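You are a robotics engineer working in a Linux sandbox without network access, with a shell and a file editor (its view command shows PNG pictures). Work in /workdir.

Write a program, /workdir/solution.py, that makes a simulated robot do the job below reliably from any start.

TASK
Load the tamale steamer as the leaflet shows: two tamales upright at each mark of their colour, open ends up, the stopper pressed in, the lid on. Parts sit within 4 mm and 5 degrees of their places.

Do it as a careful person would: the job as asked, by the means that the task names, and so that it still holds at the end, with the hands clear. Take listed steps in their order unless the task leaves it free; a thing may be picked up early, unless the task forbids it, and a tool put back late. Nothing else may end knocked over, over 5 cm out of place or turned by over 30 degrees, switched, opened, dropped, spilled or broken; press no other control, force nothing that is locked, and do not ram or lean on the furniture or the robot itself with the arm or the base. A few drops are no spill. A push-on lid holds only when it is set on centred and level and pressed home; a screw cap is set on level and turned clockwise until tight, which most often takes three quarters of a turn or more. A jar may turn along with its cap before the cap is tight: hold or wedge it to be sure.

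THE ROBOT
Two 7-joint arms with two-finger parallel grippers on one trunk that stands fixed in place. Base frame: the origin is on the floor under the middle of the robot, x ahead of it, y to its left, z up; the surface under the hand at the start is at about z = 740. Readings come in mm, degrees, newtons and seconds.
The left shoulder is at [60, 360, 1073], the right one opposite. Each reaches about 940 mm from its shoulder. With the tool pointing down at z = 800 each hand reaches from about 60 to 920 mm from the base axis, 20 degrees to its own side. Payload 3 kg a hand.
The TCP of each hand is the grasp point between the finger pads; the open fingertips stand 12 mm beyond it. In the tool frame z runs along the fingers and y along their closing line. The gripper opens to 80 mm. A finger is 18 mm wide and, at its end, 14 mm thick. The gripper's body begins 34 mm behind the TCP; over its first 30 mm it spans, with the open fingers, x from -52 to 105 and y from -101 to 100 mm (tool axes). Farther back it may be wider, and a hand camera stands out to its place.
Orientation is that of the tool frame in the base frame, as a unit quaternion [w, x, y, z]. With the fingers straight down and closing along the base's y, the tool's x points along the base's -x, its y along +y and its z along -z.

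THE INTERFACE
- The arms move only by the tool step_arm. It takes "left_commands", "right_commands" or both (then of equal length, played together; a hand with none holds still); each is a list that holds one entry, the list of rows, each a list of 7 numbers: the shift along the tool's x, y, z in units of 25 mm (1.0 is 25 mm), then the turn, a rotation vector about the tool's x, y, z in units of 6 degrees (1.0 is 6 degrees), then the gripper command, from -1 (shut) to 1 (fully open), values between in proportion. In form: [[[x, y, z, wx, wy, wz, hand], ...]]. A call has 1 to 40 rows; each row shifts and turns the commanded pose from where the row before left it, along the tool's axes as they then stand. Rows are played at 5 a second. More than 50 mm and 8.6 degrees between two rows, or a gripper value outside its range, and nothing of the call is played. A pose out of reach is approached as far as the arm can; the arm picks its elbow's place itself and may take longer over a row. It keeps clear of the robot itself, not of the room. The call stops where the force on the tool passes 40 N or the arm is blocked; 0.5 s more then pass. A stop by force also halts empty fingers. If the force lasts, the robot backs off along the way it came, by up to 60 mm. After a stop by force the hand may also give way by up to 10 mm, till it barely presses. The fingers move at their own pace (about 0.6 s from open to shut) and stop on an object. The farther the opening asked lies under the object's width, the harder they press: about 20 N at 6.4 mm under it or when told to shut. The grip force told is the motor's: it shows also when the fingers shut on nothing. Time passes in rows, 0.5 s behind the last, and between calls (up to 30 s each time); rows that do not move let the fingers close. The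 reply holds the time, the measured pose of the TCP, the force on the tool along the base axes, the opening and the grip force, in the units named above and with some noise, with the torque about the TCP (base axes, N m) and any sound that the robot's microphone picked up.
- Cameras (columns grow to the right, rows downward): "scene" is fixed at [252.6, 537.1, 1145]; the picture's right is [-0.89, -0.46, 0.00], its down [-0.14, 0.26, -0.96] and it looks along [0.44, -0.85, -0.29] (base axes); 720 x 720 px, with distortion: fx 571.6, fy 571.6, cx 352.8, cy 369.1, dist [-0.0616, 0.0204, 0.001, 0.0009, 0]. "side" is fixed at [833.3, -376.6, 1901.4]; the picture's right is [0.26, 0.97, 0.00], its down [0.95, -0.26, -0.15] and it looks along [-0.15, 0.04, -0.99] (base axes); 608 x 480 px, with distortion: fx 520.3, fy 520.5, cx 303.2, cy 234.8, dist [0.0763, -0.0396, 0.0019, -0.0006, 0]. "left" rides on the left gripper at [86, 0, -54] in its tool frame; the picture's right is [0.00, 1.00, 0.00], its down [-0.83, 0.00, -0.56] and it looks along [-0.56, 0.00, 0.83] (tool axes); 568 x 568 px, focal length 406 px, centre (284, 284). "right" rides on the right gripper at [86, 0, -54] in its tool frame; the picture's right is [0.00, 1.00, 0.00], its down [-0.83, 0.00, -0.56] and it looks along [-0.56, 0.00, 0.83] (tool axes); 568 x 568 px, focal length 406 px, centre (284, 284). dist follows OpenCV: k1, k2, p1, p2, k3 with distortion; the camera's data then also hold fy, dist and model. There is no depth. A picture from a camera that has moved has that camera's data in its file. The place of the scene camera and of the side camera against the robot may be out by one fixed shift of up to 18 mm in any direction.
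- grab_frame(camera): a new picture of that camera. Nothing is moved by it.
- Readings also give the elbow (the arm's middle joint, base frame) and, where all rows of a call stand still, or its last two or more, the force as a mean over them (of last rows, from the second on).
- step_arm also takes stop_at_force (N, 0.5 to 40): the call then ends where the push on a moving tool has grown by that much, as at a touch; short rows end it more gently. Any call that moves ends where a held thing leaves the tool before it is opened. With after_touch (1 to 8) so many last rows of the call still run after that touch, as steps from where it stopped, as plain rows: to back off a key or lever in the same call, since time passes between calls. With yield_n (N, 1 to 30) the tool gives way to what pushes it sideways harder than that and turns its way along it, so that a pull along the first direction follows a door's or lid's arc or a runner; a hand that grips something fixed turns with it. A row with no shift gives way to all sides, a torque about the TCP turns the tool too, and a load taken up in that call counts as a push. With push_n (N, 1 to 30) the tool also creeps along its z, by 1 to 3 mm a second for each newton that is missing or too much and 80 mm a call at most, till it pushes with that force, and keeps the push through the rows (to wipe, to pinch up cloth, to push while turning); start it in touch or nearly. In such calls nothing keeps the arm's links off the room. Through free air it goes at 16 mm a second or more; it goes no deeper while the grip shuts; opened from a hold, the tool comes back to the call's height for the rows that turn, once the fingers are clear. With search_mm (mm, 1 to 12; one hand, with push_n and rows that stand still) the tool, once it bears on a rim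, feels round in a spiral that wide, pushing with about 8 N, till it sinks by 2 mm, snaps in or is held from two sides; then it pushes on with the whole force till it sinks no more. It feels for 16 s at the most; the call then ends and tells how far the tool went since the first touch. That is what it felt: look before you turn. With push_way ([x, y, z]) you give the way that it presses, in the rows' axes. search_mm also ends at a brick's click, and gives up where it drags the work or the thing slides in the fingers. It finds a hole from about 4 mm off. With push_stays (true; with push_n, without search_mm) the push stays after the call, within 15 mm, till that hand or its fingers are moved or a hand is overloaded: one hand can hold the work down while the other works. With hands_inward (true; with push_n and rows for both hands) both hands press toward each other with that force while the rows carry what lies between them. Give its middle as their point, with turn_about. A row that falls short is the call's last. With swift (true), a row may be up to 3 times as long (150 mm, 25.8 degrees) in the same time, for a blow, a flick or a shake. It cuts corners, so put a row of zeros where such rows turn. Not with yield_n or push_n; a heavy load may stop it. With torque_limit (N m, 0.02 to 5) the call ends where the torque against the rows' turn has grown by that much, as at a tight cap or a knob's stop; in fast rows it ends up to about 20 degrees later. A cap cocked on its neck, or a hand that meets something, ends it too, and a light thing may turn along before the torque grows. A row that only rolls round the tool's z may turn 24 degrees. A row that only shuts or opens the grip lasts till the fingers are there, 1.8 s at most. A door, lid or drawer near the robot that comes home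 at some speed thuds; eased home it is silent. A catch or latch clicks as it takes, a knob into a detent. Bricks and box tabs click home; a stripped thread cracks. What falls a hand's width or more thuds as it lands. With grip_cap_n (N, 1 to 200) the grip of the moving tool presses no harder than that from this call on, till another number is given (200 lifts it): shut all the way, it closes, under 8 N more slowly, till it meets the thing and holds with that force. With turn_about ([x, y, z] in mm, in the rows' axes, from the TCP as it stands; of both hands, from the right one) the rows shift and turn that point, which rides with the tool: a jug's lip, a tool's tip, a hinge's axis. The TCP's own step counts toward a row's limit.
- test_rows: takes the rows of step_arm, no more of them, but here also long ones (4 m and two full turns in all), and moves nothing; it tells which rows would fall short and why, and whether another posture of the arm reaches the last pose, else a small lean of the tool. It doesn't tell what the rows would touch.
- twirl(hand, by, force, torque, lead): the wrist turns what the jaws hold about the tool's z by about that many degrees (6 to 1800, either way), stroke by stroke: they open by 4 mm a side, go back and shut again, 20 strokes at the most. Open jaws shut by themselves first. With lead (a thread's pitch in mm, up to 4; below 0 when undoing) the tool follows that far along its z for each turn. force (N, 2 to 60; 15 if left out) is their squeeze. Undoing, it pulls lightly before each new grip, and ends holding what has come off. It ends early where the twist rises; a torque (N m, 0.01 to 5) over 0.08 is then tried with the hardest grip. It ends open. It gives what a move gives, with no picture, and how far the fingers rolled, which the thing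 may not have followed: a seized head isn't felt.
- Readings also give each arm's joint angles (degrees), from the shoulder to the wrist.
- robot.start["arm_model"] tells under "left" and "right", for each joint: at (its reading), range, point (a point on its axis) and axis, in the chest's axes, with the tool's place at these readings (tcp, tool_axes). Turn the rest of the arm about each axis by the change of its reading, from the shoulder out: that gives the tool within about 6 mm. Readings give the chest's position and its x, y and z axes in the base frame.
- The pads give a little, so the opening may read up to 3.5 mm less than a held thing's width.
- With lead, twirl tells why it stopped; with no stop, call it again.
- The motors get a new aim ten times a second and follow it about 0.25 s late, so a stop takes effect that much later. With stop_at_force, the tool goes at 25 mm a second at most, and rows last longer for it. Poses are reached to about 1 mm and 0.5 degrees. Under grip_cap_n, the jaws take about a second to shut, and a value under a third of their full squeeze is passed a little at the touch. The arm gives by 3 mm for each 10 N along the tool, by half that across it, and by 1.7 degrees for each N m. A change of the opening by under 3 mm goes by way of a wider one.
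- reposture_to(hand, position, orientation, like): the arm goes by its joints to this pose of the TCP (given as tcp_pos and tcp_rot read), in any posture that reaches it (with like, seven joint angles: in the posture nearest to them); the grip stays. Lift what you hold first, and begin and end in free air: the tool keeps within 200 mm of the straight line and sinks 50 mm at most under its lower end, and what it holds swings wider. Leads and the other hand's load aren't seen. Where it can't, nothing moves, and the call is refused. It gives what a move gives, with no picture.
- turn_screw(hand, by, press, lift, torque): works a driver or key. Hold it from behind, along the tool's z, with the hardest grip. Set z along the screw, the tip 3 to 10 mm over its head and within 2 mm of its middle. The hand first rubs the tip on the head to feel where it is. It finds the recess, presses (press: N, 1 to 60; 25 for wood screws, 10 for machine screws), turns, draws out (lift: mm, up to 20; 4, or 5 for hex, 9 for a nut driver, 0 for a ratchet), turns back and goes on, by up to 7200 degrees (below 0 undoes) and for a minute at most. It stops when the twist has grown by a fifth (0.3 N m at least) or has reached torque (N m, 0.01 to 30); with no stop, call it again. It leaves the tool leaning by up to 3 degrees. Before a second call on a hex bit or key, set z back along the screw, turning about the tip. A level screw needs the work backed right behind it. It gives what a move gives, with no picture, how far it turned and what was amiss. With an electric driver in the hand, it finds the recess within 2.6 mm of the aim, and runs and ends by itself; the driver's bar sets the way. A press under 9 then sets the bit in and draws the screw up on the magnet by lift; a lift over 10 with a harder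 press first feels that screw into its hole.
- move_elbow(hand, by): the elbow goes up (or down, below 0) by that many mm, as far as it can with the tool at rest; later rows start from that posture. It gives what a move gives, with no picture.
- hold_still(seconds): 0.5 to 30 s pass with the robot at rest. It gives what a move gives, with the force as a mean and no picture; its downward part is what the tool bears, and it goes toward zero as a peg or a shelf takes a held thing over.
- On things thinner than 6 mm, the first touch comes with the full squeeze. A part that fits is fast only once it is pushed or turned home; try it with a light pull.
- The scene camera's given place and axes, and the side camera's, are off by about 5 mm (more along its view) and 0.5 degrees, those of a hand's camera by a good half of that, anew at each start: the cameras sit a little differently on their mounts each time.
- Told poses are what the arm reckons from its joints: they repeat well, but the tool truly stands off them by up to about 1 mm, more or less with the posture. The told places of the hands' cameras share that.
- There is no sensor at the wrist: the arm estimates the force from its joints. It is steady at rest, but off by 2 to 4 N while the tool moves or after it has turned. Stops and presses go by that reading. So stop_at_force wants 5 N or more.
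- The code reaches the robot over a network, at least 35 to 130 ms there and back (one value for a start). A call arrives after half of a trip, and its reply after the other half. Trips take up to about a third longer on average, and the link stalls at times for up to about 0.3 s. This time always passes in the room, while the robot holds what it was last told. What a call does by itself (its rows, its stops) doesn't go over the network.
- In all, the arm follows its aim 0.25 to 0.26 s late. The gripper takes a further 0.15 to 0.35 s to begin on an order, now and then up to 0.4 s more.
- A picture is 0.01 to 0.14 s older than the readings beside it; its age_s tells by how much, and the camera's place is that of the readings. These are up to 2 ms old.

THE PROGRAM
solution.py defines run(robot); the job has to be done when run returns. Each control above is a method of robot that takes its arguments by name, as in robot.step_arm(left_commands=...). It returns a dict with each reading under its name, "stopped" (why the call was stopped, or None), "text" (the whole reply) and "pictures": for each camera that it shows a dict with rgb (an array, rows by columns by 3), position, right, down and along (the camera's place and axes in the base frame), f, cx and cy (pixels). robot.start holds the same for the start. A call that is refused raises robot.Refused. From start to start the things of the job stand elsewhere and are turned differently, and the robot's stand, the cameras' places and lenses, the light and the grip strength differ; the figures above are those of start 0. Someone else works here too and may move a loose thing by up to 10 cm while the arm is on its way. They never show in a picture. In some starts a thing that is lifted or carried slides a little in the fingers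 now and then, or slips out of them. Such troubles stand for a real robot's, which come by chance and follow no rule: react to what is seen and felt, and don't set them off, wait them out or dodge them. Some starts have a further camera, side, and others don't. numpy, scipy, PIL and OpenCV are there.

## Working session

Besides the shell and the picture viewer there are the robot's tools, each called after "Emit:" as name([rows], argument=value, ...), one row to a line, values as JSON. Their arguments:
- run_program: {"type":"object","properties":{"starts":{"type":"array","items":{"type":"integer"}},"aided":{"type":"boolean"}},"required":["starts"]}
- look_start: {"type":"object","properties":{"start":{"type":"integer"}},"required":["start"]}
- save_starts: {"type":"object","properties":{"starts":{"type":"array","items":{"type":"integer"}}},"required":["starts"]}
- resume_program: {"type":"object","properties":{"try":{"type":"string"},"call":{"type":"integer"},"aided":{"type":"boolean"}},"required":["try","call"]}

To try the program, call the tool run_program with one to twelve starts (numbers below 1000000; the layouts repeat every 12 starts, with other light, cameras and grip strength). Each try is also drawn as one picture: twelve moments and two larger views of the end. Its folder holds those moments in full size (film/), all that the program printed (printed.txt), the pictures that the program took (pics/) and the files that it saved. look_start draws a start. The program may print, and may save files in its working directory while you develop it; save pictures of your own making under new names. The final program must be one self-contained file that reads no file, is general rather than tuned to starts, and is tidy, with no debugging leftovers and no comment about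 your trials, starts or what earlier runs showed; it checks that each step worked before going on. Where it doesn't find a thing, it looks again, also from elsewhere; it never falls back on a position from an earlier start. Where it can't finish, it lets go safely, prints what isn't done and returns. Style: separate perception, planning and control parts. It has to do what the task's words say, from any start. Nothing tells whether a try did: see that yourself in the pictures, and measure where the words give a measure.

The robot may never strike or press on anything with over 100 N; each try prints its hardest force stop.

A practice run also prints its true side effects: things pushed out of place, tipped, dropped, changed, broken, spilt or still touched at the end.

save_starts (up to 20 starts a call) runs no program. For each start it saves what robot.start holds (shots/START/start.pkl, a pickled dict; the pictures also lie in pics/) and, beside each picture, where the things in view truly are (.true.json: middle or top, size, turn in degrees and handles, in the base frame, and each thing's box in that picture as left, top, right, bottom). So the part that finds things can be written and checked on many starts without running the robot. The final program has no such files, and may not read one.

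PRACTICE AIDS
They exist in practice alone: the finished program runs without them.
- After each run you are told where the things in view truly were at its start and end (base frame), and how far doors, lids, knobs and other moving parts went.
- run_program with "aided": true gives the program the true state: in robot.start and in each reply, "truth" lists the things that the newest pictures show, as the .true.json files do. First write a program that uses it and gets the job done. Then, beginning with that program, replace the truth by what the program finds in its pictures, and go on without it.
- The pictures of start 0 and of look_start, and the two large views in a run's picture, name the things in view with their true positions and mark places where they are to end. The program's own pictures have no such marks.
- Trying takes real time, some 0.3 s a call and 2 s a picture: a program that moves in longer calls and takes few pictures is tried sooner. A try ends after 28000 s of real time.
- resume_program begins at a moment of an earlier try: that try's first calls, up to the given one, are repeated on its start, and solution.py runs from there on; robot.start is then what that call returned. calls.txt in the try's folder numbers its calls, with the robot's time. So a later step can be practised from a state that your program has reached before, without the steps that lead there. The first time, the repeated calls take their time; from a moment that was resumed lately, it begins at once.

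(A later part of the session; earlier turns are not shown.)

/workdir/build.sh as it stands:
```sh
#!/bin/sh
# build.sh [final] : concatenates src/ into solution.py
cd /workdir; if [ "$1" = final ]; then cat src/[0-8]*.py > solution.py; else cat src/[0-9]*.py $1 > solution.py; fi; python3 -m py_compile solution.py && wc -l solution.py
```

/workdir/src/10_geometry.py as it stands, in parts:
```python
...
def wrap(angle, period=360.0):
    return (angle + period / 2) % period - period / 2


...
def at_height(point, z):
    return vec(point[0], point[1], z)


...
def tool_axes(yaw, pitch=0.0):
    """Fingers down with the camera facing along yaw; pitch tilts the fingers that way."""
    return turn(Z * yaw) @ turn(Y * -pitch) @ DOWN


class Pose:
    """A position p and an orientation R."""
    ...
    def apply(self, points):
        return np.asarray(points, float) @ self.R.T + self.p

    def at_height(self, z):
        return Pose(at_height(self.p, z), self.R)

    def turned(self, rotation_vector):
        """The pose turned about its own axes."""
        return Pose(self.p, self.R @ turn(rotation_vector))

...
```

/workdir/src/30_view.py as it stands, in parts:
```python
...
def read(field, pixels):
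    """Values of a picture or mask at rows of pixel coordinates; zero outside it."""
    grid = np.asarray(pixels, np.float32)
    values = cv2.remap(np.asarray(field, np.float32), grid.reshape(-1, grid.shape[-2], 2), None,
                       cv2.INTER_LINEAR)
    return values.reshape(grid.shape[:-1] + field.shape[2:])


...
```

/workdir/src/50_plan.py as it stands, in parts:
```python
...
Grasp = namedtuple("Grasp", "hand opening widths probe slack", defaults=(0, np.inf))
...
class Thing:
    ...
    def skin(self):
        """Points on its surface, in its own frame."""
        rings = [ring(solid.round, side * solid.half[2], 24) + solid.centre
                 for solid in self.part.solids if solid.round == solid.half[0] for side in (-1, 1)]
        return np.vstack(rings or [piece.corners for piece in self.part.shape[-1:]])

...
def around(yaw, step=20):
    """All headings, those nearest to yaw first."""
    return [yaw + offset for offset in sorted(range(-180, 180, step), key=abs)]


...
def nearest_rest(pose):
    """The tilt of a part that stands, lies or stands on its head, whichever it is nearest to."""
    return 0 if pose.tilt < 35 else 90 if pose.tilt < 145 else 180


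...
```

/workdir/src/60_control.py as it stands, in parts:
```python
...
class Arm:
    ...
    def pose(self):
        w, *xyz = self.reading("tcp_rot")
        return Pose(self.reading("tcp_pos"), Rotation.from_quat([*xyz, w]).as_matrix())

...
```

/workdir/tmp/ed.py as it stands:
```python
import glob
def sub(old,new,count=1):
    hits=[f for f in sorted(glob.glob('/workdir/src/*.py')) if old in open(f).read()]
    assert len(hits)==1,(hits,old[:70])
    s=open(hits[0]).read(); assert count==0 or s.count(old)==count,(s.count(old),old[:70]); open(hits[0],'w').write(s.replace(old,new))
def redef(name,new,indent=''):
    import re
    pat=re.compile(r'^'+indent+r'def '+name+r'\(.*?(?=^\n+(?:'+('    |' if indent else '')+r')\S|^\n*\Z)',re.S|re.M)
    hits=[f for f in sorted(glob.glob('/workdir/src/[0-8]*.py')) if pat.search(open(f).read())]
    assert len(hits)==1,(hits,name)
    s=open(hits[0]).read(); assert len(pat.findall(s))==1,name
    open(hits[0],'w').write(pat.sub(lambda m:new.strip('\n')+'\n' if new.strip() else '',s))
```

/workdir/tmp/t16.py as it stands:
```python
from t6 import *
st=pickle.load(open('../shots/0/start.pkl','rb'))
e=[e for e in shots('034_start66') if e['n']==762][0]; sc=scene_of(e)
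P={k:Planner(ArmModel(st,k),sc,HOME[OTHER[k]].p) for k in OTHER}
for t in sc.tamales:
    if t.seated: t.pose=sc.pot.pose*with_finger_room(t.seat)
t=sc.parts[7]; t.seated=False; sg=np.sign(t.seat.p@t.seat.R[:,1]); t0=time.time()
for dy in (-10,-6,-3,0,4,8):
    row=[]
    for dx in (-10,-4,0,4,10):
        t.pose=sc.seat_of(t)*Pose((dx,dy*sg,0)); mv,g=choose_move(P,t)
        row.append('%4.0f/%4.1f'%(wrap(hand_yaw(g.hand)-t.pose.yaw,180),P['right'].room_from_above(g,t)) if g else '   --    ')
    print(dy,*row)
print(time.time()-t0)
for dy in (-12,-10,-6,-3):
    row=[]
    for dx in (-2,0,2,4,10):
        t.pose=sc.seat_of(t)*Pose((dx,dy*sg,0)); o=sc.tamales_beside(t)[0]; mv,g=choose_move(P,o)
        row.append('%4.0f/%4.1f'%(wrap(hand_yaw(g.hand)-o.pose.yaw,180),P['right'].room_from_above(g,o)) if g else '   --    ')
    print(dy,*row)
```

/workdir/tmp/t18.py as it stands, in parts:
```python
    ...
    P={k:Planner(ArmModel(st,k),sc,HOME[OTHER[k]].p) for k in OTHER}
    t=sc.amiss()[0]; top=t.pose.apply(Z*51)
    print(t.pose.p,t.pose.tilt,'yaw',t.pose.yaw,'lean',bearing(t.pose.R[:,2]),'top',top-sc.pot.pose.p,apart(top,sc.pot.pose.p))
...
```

```bash
cd /workdir/tmp; cat > e1.py <<'EOF'
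from ed import *
redef('end_grasps','''
def end_grasps(thing, widths):
    """Grasps of a standing tamale's upper end from all sides, opened no wider than need be."""
    standing = thing.pose.turned(X * nearest_rest(thing.pose))
    end = standing.apply(thing.skin[thing.skin[:, 2] > 30])
    middle = at_height(end.mean(0), standing.apply(Z * 51)[2])
    for swing, ahead, aside in product(around(0, 10), (0, 3, -3, 6, -6, 9, -9), (0, 2, -2)):
        hand = Pose(middle, tool_axes(standing.yaw + swing)) * Pose((ahead, aside, 0))
        slack = 4 - abs(aside) - abs(wrap(swing, 90)) / 30 - max(abs(ahead) - 6, 0) / 3
        yield Grasp(hand, np.ptp(end @ hand.R[:, 1]) + 7, widths, slack=slack)
''')
EOF
python3 e1.py; grep -n "neighbour" ../runs/035_start69/printed.txt | head -3 | cut -c1-120; sed -i "s/t=sc.amiss()\[0\]/t=max(sc.amiss(),key=lambda t:t.pose.tilt)/" t18.py; python3 t18.py; python3 t16.py
```

```text
50:  [483 988] neighbour banana [ 802.5 -304.9  829.9] yaw -40 tilt 0.0 err [0.5 0.1 1.9] (139.0 0)
93:  [909 1891] neighbour corn h [ 707.3 -262.   830.4] yaw -75 tilt 25.3 err [0.3 1.  0.4] (104.0 26)
97:  [928 1944] neighbour corn h [ 711.7 -261.6  825. ] yaw -90 tilt 24.3 ERR [ 4.7  1.4 -5. ] (104.0 26)
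[ 719.08 -192.73  833.02] 21.62658564952747 yaw 41.67292665329521 lean 120.90317176713707 top [-55.45  62.95 139.25] 83.89340329985829
   0 2 -inf 42 [ 0.  0. -1.] 52
   1 756 9.0 -48 [12.08  0.59 -0.  ] 47
   2 45 -2.4 -59 [ 50.78  -0.   -29.14] 54
   3 45 -2.4 -59 [ 50.78  -0.   -29.14] 47
   4 52 2.2 121 [-18.65   0.   -13.28] 47
   vert 540 11.3 -50 [14.09  0.5  -0.  ] 47
[ 717.58 -194.73  832.57] 22.259141248710517 yaw 38.40102631938544 lean 115.93658472288547 top [-55.89  62.24 138.89] 83.6505074350371
   0 2 -inf 39 [ 0. -0. -1.] 52
   1 756 3.0 -52 [12.14 -1.31 -0.  ] 47
   2 45 -2.5 -64 [ 63.07   0.   -35.9 ] 54
   3 45 0.4 -64 [ 39.26   0.   -21.17] 47
   4 52 0.7 -64 [ 33.97   0.   -13.89] 47
   vert 540 10.5 -50 [14.12  0.78 -0.  ] 47
[ 715.65 -259.46  831.46] 25.45252438623823 yaw -77.32901098703125 lean 176.1363958776334 top [-72.2  -19.43 136.97] 74.76537605639807
   0 2 -inf -76 [-0. -0. -1.] 52
   1 756 2.0 -157 [-3.27 -3.63  0.  ] 48
   2 45 -42.0 176 [-28.39  -0.   -12.02] 54
   3 45 -32.5 176 [-16.09   0.    -5.33] 47
   4 60 -25.6 176 [-10.8    0.     1.95] 47
   vert 540 2.5 20 [3.34 3.48 0.  ] 48
-10   30/ 8.0   40/ 2.4   30/-8.2    --        --    
-6   30/ 9.0   30/ 6.0   30/-2.6    --        --    
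-3  -70/10.0   30/ 3.0  -30/ 0.0  -20/-3.4  -20/-7.0
0   30/ 7.4   20/ 1.0  -30/ 0.0  -20/ 1.0  -20/-0.5
4   20/ 9.8   -0/ 6.0   -0/ 6.0    0/ 5.1  -20/ 3.7
8   -0/ 8.8   -0/ 8.8  -20/ 8.0  -20/ 8.7  -10/ 6.6
31.13564133644104
-12   30/-6.7    --        --        --      -20/ 0.7
-10   30/-3.6   30/-8.1    --        --      -20/ 1.0
-6   40/ 1.7   40/-2.6   30/-7.3    --      -20/ 1.0
-3   40/ 2.0   40/ 2.0   30/-0.2   30/-2.9  -20/ 1.0
```

```bash
cd /workdir; ./build.sh final; python3 - <<'EOF'
import ast,re,collections
s=open('solution.py').read(); t=ast.parse(s)
names=collections.Counter(re.findall(r'[A-Za-z_]\w*',s))
d=set()
for n in ast.walk(t):
    if isinstance(n,(ast.FunctionDef,ast.ClassDef)): d.add(n.name)
    if isinstance(n,ast.Name) and isinstance(n.ctx,ast.Store): d.add(n.id)
    if isinstance(n,ast.Attribute) and isinstance(n.ctx,ast.Store): d.add(n.attr)
    if isinstance(n,ast.alias): d.add(n.asname or n.name)
    if isinstance(n,ast.arg): d.add(n.arg)
print('unused',[x for x in d if names[x]<2])
for f in ast.walk(t):
    if isinstance(f,ast.FunctionDef):
        loads={n.id for n in ast.walk(f) if isinstance(n,ast.Name) and isinstance(n.ctx,ast.Load)}
        st={n.id for n in ast.walk(f) if isinstance(n,ast.Name) and isinstance(n.ctx,ast.Store)}|{a.arg for a in f.args.args}
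        u=st-loads-{'_','self'}
        if u: print(f.name,u)
print(collections.Counter(len(l)//5*5 for l in s.split('\n') if len(l)>100))
EOF
cat src/30_view.py
```

```text
2056 solution.py
unused ['__mul__', '__sub__', 'TRAY_FLOOR', '__add__']
guess_stopper {'part'}
Counter({100: 32, 105: 15, 110: 7, 120: 1, 115: 1})
# ======================================================================================
# Perception: pictures and outline fitting
# ======================================================================================

# Changes of log R, G, B as changes of brightness, redness and blueness.
OPPONENT = np.array([[0.3, 0.5, 0.2], [2.5, -2.5, 0.0], [0.0, -1.8, 1.8]])
MOUNT_SPREAD = vec(3, 3, 3, 0.35, 0.35, 0.35)
ON_SURFACE = vec(30, 30, 0, 0, 0, 30)
NEAR_SURFACE = vec(30, 30, 1.5, 0, 0, 30)

Camera = namedtuple("Camera", "on_hand tint mount")
Fit = namedtuple("Fit", "pose support seen")


def log_colours(rgb):
    """Log brightness, redness and blueness of a picture."""
    logs = np.log(cv2.GaussianBlur(rgb.astype(np.float32), (0, 0), 1.0) + 6)
    return logs[..., 1], logs[..., 0] - logs[..., 1], logs[..., 2] - logs[..., 1]


def table_tint(pictures):
    """Redness and blueness of the table top, which fills most of these pictures."""
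    fields = np.hstack([np.reshape(log_colours(p["rgb"])[1:], (2, -1)) for p in pictures])
    return np.median(fields[:, fields[1] < np.percentile(fields[1], 10) + 0.2], axis=1)


def name_colours(light, red, blue, glare):
    """Masks by colour name; glare marks where the red channel is overexposed."""
    grey = (blue > 0.2) & (blue < 0.65) & (abs(red + 0.2) < 0.22)
    green = (red + 0.55 * blue < -0.18) & (red < -0.04) & (blue < 0.4) & ~glare
    return {"red": (red > 0.35) & (blue > 0.1), "green": green,
            "blue": (blue > 0.55) & (red < -0.33) & (blue - red > 1.05),
            "warm": (abs(red) < 0.3) & (blue < 0.22) & ~green | glare,
            "steel": grey & (light > 4.3), "black": grey & (light < 4.6)}


def camera_pose(picture):
    axes = np.stack([picture[key] for key in ("right", "down", "along")], 1)
    return Pose(picture["position"], turn(turn_vector(axes)))


class View:
    """A hand camera's picture, with its colours taken relative to the table's."""

    def __init__(self, picture, camera, tcp, gap):
        self.rgb = np.asarray(picture["rgb"], np.float32)
        self.focal, self.centre = picture["f"], vec(picture["cx"], picture["cy"]) - 0.5
        self.hand, self.gap = Pose(tcp, camera_pose(picture).R @ camera.on_hand.R.T), gap
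        self.told = self.hand * camera.on_hand
        self.remount(camera.mount)
        self.light, redness, blueness = log_colours(self.rgb)
        self.redness, self.blueness = redness - camera.tint[0], blueness - camera.tint[1]
        self.colours = name_colours(self.light, self.redness, self.blueness,
                                    glare=self.light + redness > np.log(250))
        self.clear = np.zeros(self.light.shape, bool)
        self.clear[3:-3, 3:-3] = True
        self.hide_hand(self.hand, gap)
        self.horizon = np.full(self.light.shape, 1e4, np.float32)
        self.finds = {}

    def remount(self, mount):
        """Corrects the told camera pose by a shift and a turn in the camera's axes."""
        self.mount = mount
        self.eye = self.told * Pose(mount[:3], turn(mount[3:]))

    def depth(self, points):
        return np.maximum((points - self.eye.p) @ self.eye.R[:, 2], 10.0)

    def project(self, points):
        sideways = (points - self.eye.p) @ self.eye.R[:, :2]
        return self.centre + self.focal * sideways / self.depth(points)[..., None]

    def rays(self, pixels):
        return (pixels - self.centre) / self.focal @ self.eye.R[:, :2].T + self.eye.R[:, 2]

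    def on_level(self, pixels, z):
        """The points at height z that these pixels show."""
        rays = self.rays(pixels)
        return self.eye.p + rays * ((z - self.eye.p[2]) / np.minimum(rays[..., 2:], -0.01))

    def cover(self, points):
        """Mask of the pixels behind the convex hull of these points."""
        mask = np.zeros(self.light.shape, np.uint8)
        corners = np.round(self.project(points) * 8).astype(np.int32)
        return cv2.fillConvexPoly(mask, cv2.convexHull(corners), 1, shift=3) > 0

    def hide(self, points):
        self.clear = self.clear & ~self.cover(points)

    def hide_hand(self, hand, gap):
        for corners in FINGER_HULLS:
            for finger in on_both_fingers(corners, gap):
                self.hide(hand.apply(finger))

    def hide_behind(self, distances):
        """Notes how deep each pixel sees before it meets the solids that have these distances."""
        size = len(self.light)
        ticks = np.arange(2.5, size, 6)
        rays = self.rays(np.stack(np.meshgrid(ticks, ticks), -1).reshape(-1, 2))
        depth, going = np.full(len(rays), 60.0), np.arange(len(rays))
        for _ in range(40):
            free = np.clip(distances(self.eye.p + rays[going] * depth[going, None]), 0, 1e4)
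            depth[going] += free / np.linalg.norm(rays[going], axis=1)
            going = going[(free > 1.5) & (depth[going] < 900)]
        self.horizon = cv2.resize(np.float32(depth.reshape(len(ticks), -1)), (size, size),
                                  interpolation=cv2.INTER_NEAREST)

    def unmasked(self):
        """The same view with nothing hidden."""
        other = copy(self)
        other.clear = np.ones_like(self.clear)
        return other

    def without(self, points):
        """The same view, ignoring what lies behind these points' hull."""
        other = copy(self)
        other.hide(points)
        return other

    def sample(self, field, points):
        return read(field, self.project(points))

    def mask(self, colour):
        """The pixels of a named colour."""
        return self.clear & self.colours[colour]


def read(field, pixels):
    """Values of a picture or mask at rows of pixel coordinates; zero outside it."""
    grid = np.asarray(pixels, np.float32)
    values = cv2.remap(np.asarray(field, np.float32), grid.reshape(-1, grid.shape[-2], 2), None,
                       cv2.INTER_LINEAR)
    return values.reshape(grid.shape[:-1] + field.shape[2:])


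def outline(view, corners, spacing=3.0):
    """Points along the silhouette of a convex body, with outward normals in the picture."""
    pixels = view.project(corners)
    order = cv2.convexHull(pixels.astype(np.float32), returnPoints=False)[:, 0]
    order = np.append(order, order[0])
    steps = np.diff(pixels[order], axis=0)
    lengths = np.hypot(*steps.T) + 1e-9
    run = np.concatenate([[0], np.cumsum(lengths)])
    stations = np.arange(0, run[-1] * 0.9999, max(spacing, run[-1] / 400))
    side = np.searchsorted(run, stations, "right") - 1
    share = (stations - run[side]) / lengths[side]
    start, end = corners[order[side]], corners[order[side + 1]]
    share = share / (share + (1 - share) * view.depth(end) / view.depth(start))
    normals = steps[side][:, ::-1] * vec(1, -1) / lengths[side, None]
    return start + (end - start) * share[:, None], normals


def nearest_edges(view, pixels, normals, reach, piece):
    """Offset along each normal of the clearest edge within reach, and that edge's strength."""
    offsets = np.arange(-reach - 2, reach + 2.01, 0.5)
    profiles = read(view.rgb, pixels[:, None] + normals[:, None] * offsets[:, None])
    slopes = ndimage.gaussian_filter(profiles, (1.0, 1.6, 0), order=(0, 1, 0), mode="nearest")
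    slopes = 2 * slopes / (profiles.mean(1, keepdims=True) + 12) @ OPPONENT.T
    strength = np.linalg.norm(slopes, axis=2) if piece.contrast is None else -slopes @ piece.contrast
    before, here, after = strength[:, 2:-4], strength[:, 3:-3], strength[:, 4:-2]
    offsets = offsets[3:-3]
    candidates = pixels[:, None] + normals[:, None] * offsets[:, None]
    clear = read(view.clear, candidates) > 0.99
    if piece.colour:
        inside = candidates - normals[:, None] * vec(3, 7)[:, None, None, None]
        clear &= read(view.mask(piece.colour), inside).max(0) > 0.3
    peaks = np.maximum(here, 0) * ((here >= before) & (here > after) & clear)
    best = np.argmax(np.sqrt(peaks) * np.exp(-0.5 * (offsets / reach) ** 2), axis=1)
    pick = np.arange(len(best)), best
    bend = np.minimum(before[pick] + after[pick] - 2 * here[pick], -1e-9)
    return offsets[best] + np.clip((before[pick] - after[pick]) / bend, -1, 1) / 4, peaks[pick]


def turned_toward(view, piece, pose):
    return piece.side * (pose.inverse().apply(view.eye.p)[2] - piece.corners[0, 2]) >= 0


def match_outline(view, shape, pose, reach):
    """Visible outline points of a shape, their normals, and their edges' offsets and strengths."""
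    matches, open_to_view, total = [], view.clear.copy(), 0
    for piece in (piece for piece in shape if turned_toward(view, piece, pose)):
        corners = pose.apply(piece.corners)
        points, normals = outline(view, corners)
        if piece.faces:
            outward = ((points - pose.p) @ pose.R * vec(1, 1, 0)) @ pose.R.T * piece.faces
            sight = view.eye.p - points
            slant = np.linalg.norm(outward, axis=1) * np.linalg.norm(sight, axis=1)
            facing = np.sum(outward * sight, axis=1) > 0.2 * slant
            points, normals = points[facing], normals[facing]
        if len(points) == 0:
            continue
        pixels = view.project(points)
        keep = read(open_to_view, pixels) > 0.99
        in_front = read(view.horizon, pixels) + 6 > view.depth(points)
        total += np.sum((keep | (read(view.clear, pixels) < 0.99)) * np.where(in_front, 1, 0.3))
        keep &= in_front
        if keep.any():
            edges = nearest_edges(view, pixels[keep], normals[keep], reach, piece)
            matches.append((points[keep], normals[keep], *edges))
        if piece.hides and piece is not shape[-1]:
            open_to_view &= ~view.cover(corners)
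    if not matches:
        return np.zeros((0, 3)), np.zeros((0, 2)), np.zeros(0), np.zeros(0), total
    return (*map(np.concatenate, zip(*matches)), total)


def outline_equations(view, shape, pose, pivot, reach):
    """How each outline point moves with the shape's pose and with the mount, and its edge."""
    points, normals, offsets, strengths, total = match_outline(view, shape, pose, reach)
    outward = np.sum(normals * (view.project(points) - view.centre), 1, keepdims=True)
    gain = np.hstack([normals * view.focal, -outward]) @ view.eye.R.T / view.depth(points)[:, None]
    slopes = [sign * part @ frame.R for sign, frame in ((1, pivot), (-1, view.eye))
              for part in (gain, np.radians(np.cross(points - frame.p, gain)))]
    return np.hstack(slopes), offsets, strengths, np.array([total])


def fit(views, shape, guess, spread, reach=12.0, frame=None, calibrate=False):
    """Moves a shape from a guessed pose until its outline lies on the pictures' edges.

    spread tells how far it may shift along and turn about the axes of frame (by default level
    axes through the shape). With calibrate, the camera's mount is adjusted as well, so that it
    suits both the shape and the finger pads.
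    The Fit tells what share of the visible outline has an edge, and what share is visible.
    """
    frame = frame or Pose(guess.p)
    scale = np.concatenate([spread, MOUNT_SPREAD * calibrate])
    state = np.concatenate([np.zeros(6), views[0].mount / MOUNT_SPREAD * calibrate])
    pose = guess
    for width in np.maximum(reach * vec(1, 1, 0.7, 0.5, 0.3, 0.2, 0), 2.5):
        pivot = Pose(frame.apply(state[:3] * scale[:3]), frame.R)
        blocks = [outline_equations(view, shape, pose, pivot, width) for view in views]
        for view in views if calibrate else ():
            pads = [Piece(pad, DARKER) for pad in on_both_fingers(PAD, view.gap)]
            blocks.append(outline_equations(view.unmasked(), pads, view.hand, pivot, width))
            blocks[-1][0][:, :6] = 0
        slopes, offsets, strengths, totals = map(np.concatenate, zip(*blocks))
        slopes, step = slopes * scale, np.zeros(12)
        for tolerance in width * vec(0.8, 0.5, 0.4, 0.3, 0.3):
            misfit = (offsets - slopes @ step) / tolerance
            weighted = slopes.T * np.minimum(strengths / 0.05, 1) / (1 + misfit ** 2) ** 2 / width
            step = np.linalg.solve(weighted @ slopes + np.eye(12), weighted @ offsets - state)
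        state += step
        change = state * scale
        pose = frame * Pose(change[:3], turn(change[3:6])) * frame.inverse() * guess
        for view in views if calibrate else ():
            view.remount(change[6:])
    on_edge = (abs(offsets - slopes @ step) < 1.5) * np.clip(strengths / 0.02 - 0.5, 0, 1)
    return Fit(pose, on_edge.sum() / max(len(on_edge), 20), len(on_edge) / max(totals.sum(), 1))


def best_fit(fits):
    return max(fits, key=lambda found: found.support)
```

Emit:
run_program(starts=[200,201,202,203,204,205])

```text
start 200: the program ran to its end; ended at 1204 s after 643 calls; force stops 0; side effects: none; picture: runs/036_start200/film.png
truly, at the start (base frame, mm): steaming rack middle [655.0, -5.0, 769.0], turned -90.0 degrees; wide divider middle [678.0, 140.0, 788.0], turned 14.0 degrees; narrow divider middle [666.0, 186.0, 788.0], turned 14.0 degrees; banana leaf tamale middle [568.0, -472.0, 760.0], turned -76.0 degrees; banana leaf tamale middle [710.0, -517.0, 760.0], turned -80.0 degrees; corn husk tamale middle [582.0, -541.0, 760.0], turned -77.0 degrees; corn husk tamale middle [610.0, -678.0, 760.0], turned -79.0 degrees; banana leaf tamale middle [596.0, -607.0, 760.0], turned -76.0 degrees; banana leaf tamale middle [738.0, -652.0, 760.0], turned -80.0 degrees; corn husk tamale middle [696.0, -447.0, 760.0], turned -77.0 degrees; corn husk tamale middle [724.0, -584.0, 760.0], turned -79.0 degrees; steamer lid middle [870.0, -16.0, 766.0], turned -89.0 degrees; filler stopper middle [516.0, -189.0, 754.0], turned 64.0 degrees; divider holder middle [672.0, 163.0, 751.0], turned 14.0 degrees; steamer pot middle [747.0, -240.0, 820.0], turned -90.0 degrees; cone strainer middle [160.0, -645.0, 765.0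], turned -180.0 degrees
truly, at the end (base frame, mm): steaming rack middle [766.0, -238.0, 773.0], turned -80.0 degrees; wide divider middle [765.0, -238.0, 816.0], turned -90.0 degrees; narrow divider middle [766.0, -238.0, 816.0], turned -180.0 degrees; banana leaf tamale middle [708.0, -213.0, 828.0], turned 136.0 degrees; banana leaf tamale middle [742.0, -179.0, 828.0], turned 135.0 degrees; corn husk tamale middle [824.0, -213.0, 828.0], turned 45.0 degrees; corn husk tamale middle [708.0, -263.0, 828.0], turned 45.0 degrees; banana leaf tamale middle [824.0, -263.0, 828.0], turned 136.0 degrees; banana leaf tamale middle [790.0, -296.0, 828.0], turned 136.0 degrees; corn husk tamale middle [790.0, -180.0, 828.0], turned 45.0 degrees; corn husk tamale middle [742.0, -296.0, 828.0], turned 46.0 degrees; steamer lid middle [766.0, -239.0, 918.0], turned -95.0 degrees; filler stopper middle [640.0, -238.0, 792.0], turned -16.0 degrees; corn hopper middle [650.0, 370.0, 767.0], turned -90.0 degrees; feed worm middle [685.0, 490.0, 765.0], turned -90.0 degrees
Loading the corn husk tamale: the fingers closed to 0 mm, not on the corn husk tamale.
The steamer is loaded.

start 201: the program ran to its end; ended at 1311 s after 671 calls; force stops 0; side effects: none; picture: runs/036_start201/film.png
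truly, at the start (base frame, mm): steaming rack middle [396.0, -89.0, 769.0], turned -1.0 degrees; wide divider middle [818.0, 134.0, 788.0], turned 9.0 degrees; narrow divider middle [811.0, 181.0, 788.0], turned 9.0 degrees; banana leaf tamale middle [613.0, -451.0, 760.0], turned -102.0 degrees; banana leaf tamale middle [721.0, -552.0, 760.0], turned -106.0 degrees; corn husk tamale middle [596.0, -518.0, 760.0], turned -103.0 degrees; corn husk tamale middle [562.0, -654.0, 760.0], turned -105.0 degrees; banana leaf tamale middle [580.0, -584.0, 760.0], turned -102.0 degrees; banana leaf tamale middle [688.0, -686.0, 760.0], turned -106.0 degrees; corn husk tamale middle [739.0, -483.0, 760.0], turned -103.0 degrees; corn husk tamale middle [705.0, -618.0, 760.0], turned -105.0 degrees; steamer lid middle [875.0, -20.0, 766.0], turned -90.0 degrees; filler stopper middle [589.0, -360.0, 754.0], turned 59.0 degrees; cone strainer middle [160.0, -645.0, 765.0], turned -180.0 degrees
truly, at the end (base frame, mm): steaming rack middle [766.0, -240.0, 773.0], turned 9.0 degrees; wide divider middle [766.0, -239.0, 816.0], turned -90.0 degrees; narrow divider middle [766.0, -239.0, 816.0], turned 180.0 degrees; banana leaf tamale middle [707.0, -214.0, 828.0], turned 135.0 degrees; banana leaf tamale middle [825.0, -265.0, 828.0], turned 135.0 degrees; corn husk tamale middle [791.0, -182.0, 828.0], turned 43.0 degrees; corn husk tamale middle [708.0, -264.0, 828.0], turned 44.0 degrees; banana leaf tamale middle [741.0, -181.0, 828.0], turned 135.0 degrees; banana leaf tamale middle [790.0, -297.0, 828.0], turned 134.0 degrees; corn husk tamale middle [825.0, -215.0, 828.0], turned 45.0 degrees; corn husk tamale middle [742.0, -297.0, 828.0], turned 44.0 degrees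; steamer lid middle [767.0, -239.0, 918.0], turned -95.0 degrees; filler stopper middle [640.0, -239.0, 792.0], turned 119.0 degrees; crank nut middle [545.0, 380.0, 748.0], turned -90.0 degrees; mill crank middle [547.0, 493.0, 777.0], turned -87.0 degrees; corn hopper middle [650.0, 370.0, 767.0], turned -90.0 degrees
Loading the stopper: the fingers closed to 0 mm, not on the stopper.
Loading the banana leaf tamale: it slipped out of the right hand.
The steamer is loaded.

start 202: the program ran to its end; ended at 1328 s after 688 calls; force stops 0; side effects: none; picture: runs/036_start202/film.png
truly, at the start (base frame, mm): steaming rack middle [434.0, -112.0, 769.0], turned -22.0 degrees; wide divider middle [789.0, 161.0, 788.0], turned 25.0 degrees; narrow divider middle [769.0, 205.0, 788.0], turned 25.0 degrees; banana leaf tamale middle [610.0, -431.0, 760.0], turned -87.0 degrees; banana leaf tamale middle [741.0, -502.0, 760.0], turned -91.0 degrees; corn husk tamale middle [611.0, -501.0, 760.0], turned -88.0 degrees; corn husk tamale middle [613.0, -641.0, 760.0], turned -90.0 degrees; banana leaf tamale middle [612.0, -569.0, 760.0], turned -87.0 degrees; banana leaf tamale middle [743.0, -640.0, 760.0], turned -91.0 degrees; corn husk tamale middle [740.0, -430.0, 760.0], turned -88.0 degrees; corn husk tamale middle [742.0, -570.0, 760.0], turned -90.0 degrees; steamer lid middle [861.0, -11.0, 766.0], turned -86.0 degrees; filler stopper middle [586.0, -175.0, 754.0], turned 82.0 degrees; tamale tray middle [676.0, -536.0, 746.0], turned -89.0 degrees; steamer pot middle [747.0, -240.0, 820.0], turned -90.0 degrees; cone strainer middle [160.0, -645.0, 765.0], turned -180.0 degrees
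truly, at the end (base frame, mm): steaming rack middle [766.0, -241.0, 773.0], turned -12.0 degrees; wide divider middle [765.0, -239.0, 816.0], turned -90.0 degrees; narrow divider middle [765.0, -239.0, 816.0], turned -180.0 degrees; banana leaf tamale middle [708.0, -215.0, 828.0], turned 135.0 degrees; banana leaf tamale middle [741.0, -182.0, 828.0], turned 135.0 degrees; corn husk tamale middle [824.0, -215.0, 828.0], turned 44.0 degrees; corn husk tamale middle [707.0, -265.0, 828.0], turned 45.0 degrees; banana leaf tamale middle [824.0, -264.0, 828.0], turned 135.0 degrees; banana leaf tamale middle [790.0, -298.0, 828.0], turned 136.0 degrees; corn husk tamale middle [789.0, -183.0, 828.0], turned 44.0 degrees; corn husk tamale middle [740.0, -299.0, 828.0], turned 45.0 degrees; steamer lid middle [765.0, -240.0, 918.0], turned 70.0 degrees; filler stopper middle [639.0, -240.0, 792.0], turned 42.0 degrees; crank nut middle [545.0, 380.0, 748.0], turned -90.0 degrees; mill crank middle [547.0, 493.0, 777.0], turned -87.0 degrees; corn hopper middle [650.0, 370.0, 767.0], turned -90.0 degrees
Loading the banana leaf tamale: it slipped out of the right hand.
Loading the banana leaf tamale: it slipped out of the right hand.
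Loading the corn husk tamale: it slipped out of the right hand.
Loading the corn husk tamale: it slipped out of the right hand.
Loading the corn husk tamale: it slipped out of the right hand.
The steamer is loaded.

start 203: the program ran to its end; ended at 1179 s after 618 calls; force stops 0; side effects: none; picture: runs/036_start203/film.png
truly, at the start (base frame, mm): steaming rack middle [655.0, -5.0, 769.0], turned -90.0 degrees; wide divider middle [742.0, 133.0, 788.0], turned 8.0 degrees; narrow divider middle [735.0, 180.0, 788.0], turned 8.0 degrees; banana leaf tamale middle [622.0, -456.0, 760.0], turned -94.0 degrees; banana leaf tamale middle [744.0, -541.0, 760.0], turned -98.0 degrees; corn husk tamale middle [615.0, -525.0, 760.0], turned -95.0 degrees; corn husk tamale middle [601.0, -665.0, 760.0], turned -97.0 degrees; banana leaf tamale middle [608.0, -593.0, 760.0], turned -94.0 degrees; banana leaf tamale middle [730.0, -678.0, 760.0], turned -98.0 degrees; corn husk tamale middle [751.0, -470.0, 760.0], turned -95.0 degrees; corn husk tamale middle [737.0, -609.0, 760.0], turned -97.0 degrees; steamer lid middle [875.0, -20.0, 766.0], turned -90.0 degrees; filler stopper middle [456.0, -172.0, 754.0], turned 35.0 degrees; divider holder middle [738.0, 156.0, 751.0], turned 8.0 degrees; steamer pot middle [747.0, -240.0, 820.0], turned -90.0 degrees; tamale tray middle [675.0, -567.0, 746.0], turned -96.0 degrees
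truly, at the end (base frame, mm): steaming rack middle [766.0, -241.0, 773.0], turned -80.0 degrees; wide divider middle [766.0, -239.0, 816.0], turned -90.0 degrees; narrow divider middle [767.0, -240.0, 816.0], turned 180.0 degrees; banana leaf tamale middle [708.0, -215.0, 828.0], turned 135.0 degrees; banana leaf tamale middle [742.0, -182.0, 828.0], turned 135.0 degrees; corn husk tamale middle [792.0, -182.0, 828.0], turned 44.0 degrees; corn husk tamale middle [709.0, -264.0, 828.0], turned 46.0 degrees; banana leaf tamale middle [825.0, -265.0, 828.0], turned 136.0 degrees; banana leaf tamale middle [791.0, -298.0, 828.0], turned 134.0 degrees; corn husk tamale middle [826.0, -215.0, 828.0], turned 45.0 degrees; corn husk tamale middle [742.0, -297.0, 828.0], turned 45.0 degrees; steamer lid middle [766.0, -240.0, 918.0], turned -96.0 degrees; filler stopper middle [640.0, -239.0, 792.0], turned -45.0 degrees; crank nut middle [545.0, 380.0, 748.0], turned -90.0 degrees; corn hopper middle [650.0, 370.0, 767.0], turned -90.0 degrees
The steamer is loaded.

start 204: the program ran to its end; ended at 1472 s after 722 calls; force stops 0; side effects: none; picture: runs/036_start204/film.png
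truly, at the start (base frame, mm): steaming rack middle [652.0, -23.0, 769.0], turned -86.0 degrees; wide divider middle [744.0, 98.0, 788.0], turned 2.0 degrees; narrow divider middle [742.0, 146.0, 788.0], turned 2.0 degrees; banana leaf tamale middle [611.0, -501.0, 760.0], turned -107.0 degrees; banana leaf tamale middle [711.0, -613.0, 760.0], turned -111.0 degrees; corn husk tamale middle [589.0, -568.0, 760.0], turned -108.0 degrees; corn husk tamale middle [543.0, -700.0, 760.0], turned -110.0 degrees; banana leaf tamale middle [566.0, -632.0, 760.0], turned -107.0 degrees; banana leaf tamale middle [666.0, -743.0, 760.0], turned -111.0 degrees; corn husk tamale middle [734.0, -545.0, 760.0], turned -108.0 degrees; corn husk tamale middle [688.0, -677.0, 760.0], turned -110.0 degrees; steamer lid middle [897.0, -59.0, 766.0], turned -92.0 degrees; filler stopper middle [481.0, -144.0, 754.0], turned 4.0 degrees; divider holder middle [743.0, 122.0, 751.0], turned 2.0 degrees; cone strainer middle [160.0, -695.0, 765.0], turned -180.0 degrees; steamer pot middle [747.0, -290.0, 820.0], turned -90.0 degrees
truly, at the end (base frame, mm): steaming rack middle [764.0, -291.0, 773.0], turned -76.0 degrees; wide divider middle [765.0, -291.0, 816.0], turned -89.0 degrees; narrow divider middle [765.0, -291.0, 816.0], turned -179.0 degrees; banana leaf tamale middle [708.0, -268.0, 828.0], turned 135.0 degrees; banana leaf tamale middle [825.0, -315.0, 828.0], turned 136.0 degrees; corn husk tamale middle [790.0, -233.0, 828.0], turned 45.0 degrees; corn husk tamale middle [742.0, -349.0, 828.0], turned -136.0 degrees; banana leaf tamale middle [741.0, -234.0, 828.0], turned 136.0 degrees; banana leaf tamale middle [790.0, -348.0, 828.0], turned 136.0 degrees; corn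 husk tamale middle [824.0, -265.0, 828.0], turned 46.0 degrees; corn husk tamale middle [709.0, -316.0, 828.0], turned 45.0 degrees; steamer lid middle [767.0, -291.0, 918.0], turned 70.0 degrees; filler stopper middle [640.0, -292.0, 792.0], turned -76.0 degrees; crank nut middle [545.0, 330.0, 748.0], turned -90.0 degrees; mill crank middle [547.0, 443.0, 777.0], turned -87.0 degrees; corn hopper middle [650.0, 320.0, 767.0], turned -90.0 degrees
Loading the wide divider: the left hand fell short of its aim.
Loading the corn husk tamale: it slipped out of the right hand.
Loading the corn husk tamale: the corn husk tamale is nowhere to be seen.
Loading the corn husk tamale: it slipped out of the right hand.
The steamer is loaded.

start 205: the program ran to its end; ended at 1183 s after 632 calls; force stops 0; side effects: none; picture: runs/036_start205/film.png
truly, at the start (base frame, mm): steaming rack middle [504.0, -83.0, 769.0], turned 167.0 degrees; wide divider middle [804.0, 154.0, 788.0], turned 12.0 degrees; narrow divider middle [794.0, 201.0, 788.0], turned 12.0 degrees; banana leaf tamale middle [616.0, -446.0, 760.0], turned -104.0 degrees; banana leaf tamale middle [721.0, -552.0, 760.0], turned -108.0 degrees; corn husk tamale middle [597.0, -513.0, 760.0], turned -105.0 degrees; corn husk tamale middle [559.0, -648.0, 760.0], turned -107.0 degrees; banana leaf tamale middle [578.0, -579.0, 760.0], turned -104.0 degrees; banana leaf tamale middle [684.0, -684.0, 760.0], turned -108.0 degrees; corn husk tamale middle [741.0, -483.0, 760.0], turned -105.0 degrees; corn husk tamale middle [703.0, -617.0, 760.0], turned -107.0 degrees; steamer lid middle [872.0, -7.0, 766.0], turned -93.0 degrees; filler stopper middle [476.0, -312.0, 754.0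], turned 87.0 degrees; cone strainer middle [160.0, -645.0, 765.0], turned -180.0 degrees; steamer pot middle [747.0, -240.0, 820.0], turned -90.0 degrees; tamale tray middle [649.0, -565.0, 746.0], turned -106.0 degrees
truly, at the end (base frame, mm): steaming rack middle [765.0, -239.0, 773.0], turned 177.0 degrees; wide divider middle [766.0, -240.0, 816.0], turned -90.0 degrees; narrow divider middle [766.0, -240.0, 816.0], turned -180.0 degrees; banana leaf tamale middle [708.0, -215.0, 828.0], turned 135.0 degrees; banana leaf tamale middle [823.0, -264.0, 828.0], turned 134.0 degrees; corn husk tamale middle [791.0, -181.0, 828.0], turned 45.0 degrees; corn husk tamale middle [742.0, -298.0, 828.0], turned 45.0 degrees; banana leaf tamale middle [742.0, -183.0, 828.0], turned 135.0 degrees; banana leaf tamale middle [790.0, -297.0, 828.0], turned 134.0 degrees; corn husk tamale middle [825.0, -215.0, 828.0], turned 45.0 degrees; corn husk tamale middle [708.0, -264.0, 828.0], turned 45.0 degrees; steamer lid middle [766.0, -239.0, 918.0], turned -98.0 degrees; filler stopper middle [640.0, -239.0, 792.0], turned 27.0 degrees; crank nut middle [545.0, 380.0, 748.0], turned -90.0 degrees; mill crank middle [547.0, 493.0, 777.0], turned -87.0 degrees; corn hopper middle [650.0, 370.0, 767.0], turned -90.0 degrees
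The steamer is loaded.
```

View /workdir/runs/036_start204/film.png

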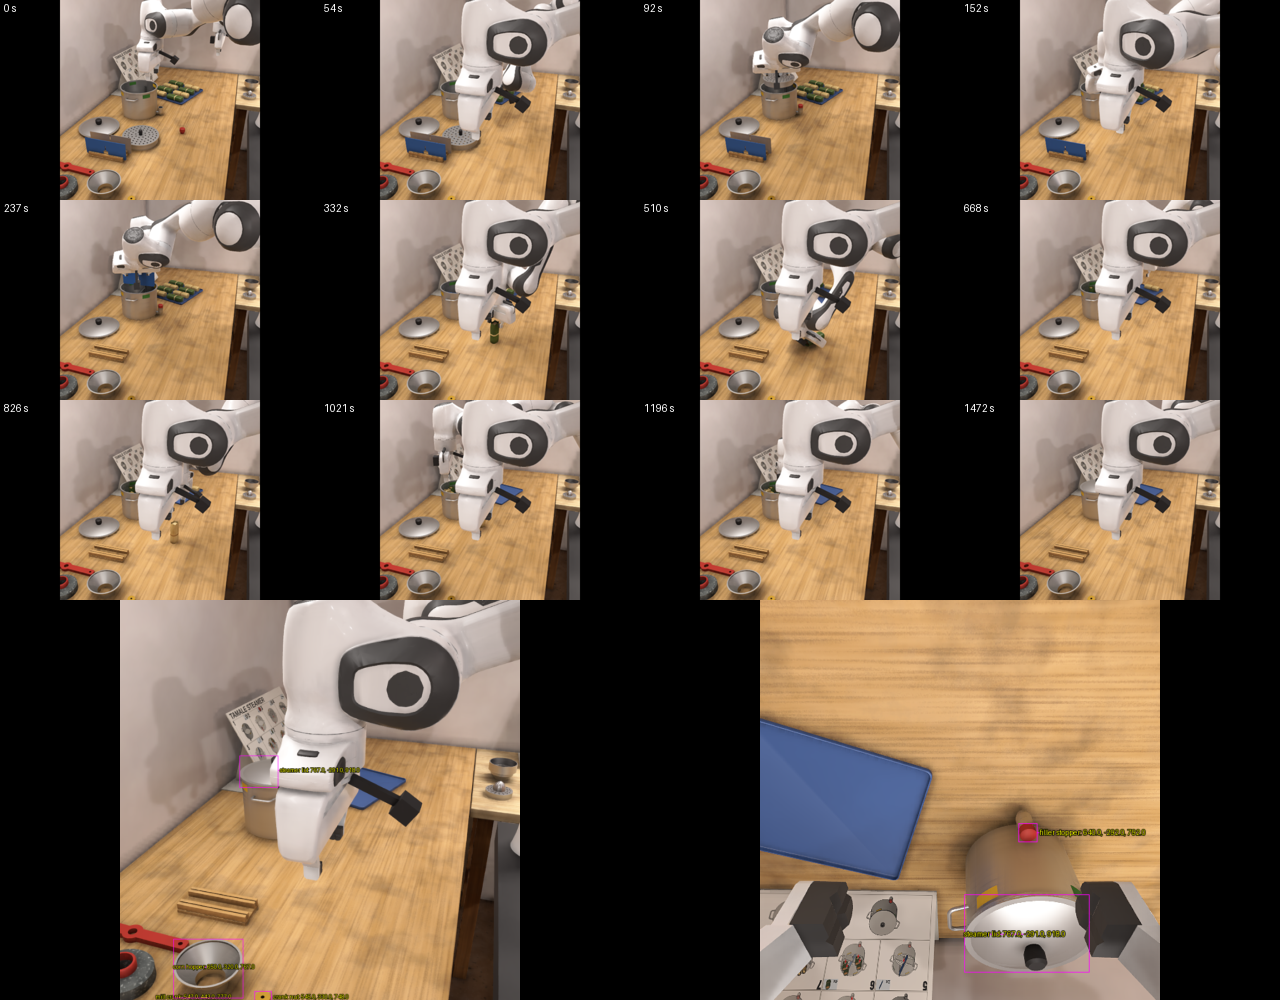

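```bash
cd /workdir; cp solution.py tmp/good_036.py; ls runs/036_start204 ; ls runs/036_start204/pics | wc -l; sed -n 88,135p runs/036_start204/calls.txt | cut -c1-150
```

```text
calls.txt
film
film.png
pics
printed.txt
solution.py
272
88 159.3 s step_arm
89 161.6 s reposture_to
90 164.3 s step_arm
91 168.1 s step_arm
92 168.2 s grab_frame
93 168.3 s grab_frame
94 169.6 s step_arm
95 170.6 s step_arm
96 177.3 s step_arm
97 178.5 s step_arm
98 179.9 s step_arm
99 180.8 s step_arm
100 184.3 s step_arm
101 186.5 s step_arm
102 186.6 s grab_frame
103 190.7 s step_arm
104 193.9 s step_arm
105 194.0 s grab_frame
106 196.2 s step_arm
107 196.3 s grab_frame
108 198.9 s step_arm
109 202.5 s step_arm
110 203.4 s step_arm
111 204.4 s step_arm
112 205.4 s step_arm
113 206.3 s step_arm
114 207.5 s step_arm
115 210.9 s step_arm
116 213.3 s step_arm
117 216.0 s step_arm
118 216.1 s grab_frame
119 219.2 s step_arm
120 221.6 s step_arm
121 222.6 s step_arm
122 223.8 s step_arm
123 224.9 s step_arm
124 226.5 s step_arm
125 231.5 s step_arm
126 233.9 s step_arm
127 234.0 s grab_frame
128 234.1 s grab_frame
129 235.4 s step_arm
130 236.4 s step_arm
131 237.3 s step_arm
132 244.1 s step_arm
133 245.3 s step_arm
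134 246.6 s step_arm
135 247.6 s step_arm
```

```bash
cd /workdir; ./build.sh; sed -n 72,90p runs/036_start204/calls.txt | tr '\n' ';'; cat tmp/p.sh
```

```text
2153 solution.py
72 127.5 s step_arm;73 128.4 s step_arm;74 129.4 s step_arm;75 132.9 s step_arm;76 135.3 s step_arm;77 138.1 s step_arm;78 138.2 s grab_frame;79 141.2 s step_arm;80 143.3 s step_arm;81 144.7 s step_arm;82 145.8 s step_arm;83 148.4 s step_arm;84 149.2 s step_arm;85 151.6 s step_arm;86 156.8 s reposture_to;87 158.4 s step_arm;88 159.3 s step_arm;89 161.6 s reposture_to;90 164.3 s step_arm;#!/bin/sh
# p.sh RUN [grep pattern] [width] [max lines]
for d in /workdir/runs/$1*; do echo "== $d"; grep -v '^$' $d/printed.txt | grep -v "\['hardest press" | grep -E "${2:-.}" | cut -c1-${3:-200} | head -${4:-70}; done
```

Emit:
run_program(starts=[204], aided=true)

```text
start 204: the program ran to its end; ended at 1621 s after 828 calls; force stops 0; side effects: none; picture: runs/037_start204/film.png
truly, at the start (base frame, mm): steaming rack middle [652.0, -23.0, 769.0], turned -86.0 degrees; wide divider middle [744.0, 98.0, 788.0], turned 2.0 degrees; narrow divider middle [742.0, 146.0, 788.0], turned 2.0 degrees; banana leaf tamale middle [611.0, -501.0, 760.0], turned -107.0 degrees; banana leaf tamale middle [711.0, -613.0, 760.0], turned -111.0 degrees; corn husk tamale middle [589.0, -568.0, 760.0], turned -108.0 degrees; corn husk tamale middle [543.0, -700.0, 760.0], turned -110.0 degrees; banana leaf tamale middle [566.0, -632.0, 760.0], turned -107.0 degrees; banana leaf tamale middle [666.0, -743.0, 760.0], turned -111.0 degrees; corn husk tamale middle [734.0, -545.0, 760.0], turned -108.0 degrees; corn husk tamale middle [688.0, -677.0, 760.0], turned -110.0 degrees; steamer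 lid middle [897.0, -59.0, 766.0], turned -92.0 degrees; filler stopper middle [481.0, -144.0, 754.0], turned 4.0 degrees; divider holder middle [743.0, 122.0, 751.0], turned 2.0 degrees; cone strainer middle [160.0, -695.0, 765.0], turned -180.0 degrees; steamer pot middle [747.0, -290.0, 820.0], turned -90.0 degrees
truly, at the end (base frame, mm): steaming rack middle [765.0, -292.0, 773.0], turned -76.0 degrees; wide divider middle [766.0, -290.0, 816.0], turned -90.0 degrees; narrow divider middle [766.0, -291.0, 816.0], turned -180.0 degrees; banana leaf tamale middle [708.0, -267.0, 828.0], turned 135.0 degrees; banana leaf tamale middle [824.0, -315.0, 828.0], turned 135.0 degrees; corn husk tamale middle [791.0, -234.0, 828.0], turned 45.0 degrees; corn husk tamale middle [742.0, -349.0, 828.0], turned 45.0 degrees; banana leaf tamale middle [740.0, -234.0, 828.0], turned 135.0 degrees; banana leaf tamale middle [790.0, -349.0, 828.0], turned -45.0 degrees; corn husk tamale middle [825.0, -266.0, 828.0], turned 45.0 degrees; corn husk tamale middle [708.0, -316.0, 828.0], turned 45.0 degrees; steamer lid middle [766.0, -290.0, 918.0], turned 31.0 degrees; filler stopper middle [639.0, -291.0, 792.0], turned -76.0 degrees; crank nut middle [545.0, 330.0, 748.0], turned -90.0 degrees; mill crank middle [547.0, 443.0, 777.0], turned -87.0 degrees; corn hopper middle [650.0, 320.0, 767.0], turned -90.0 degrees
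```

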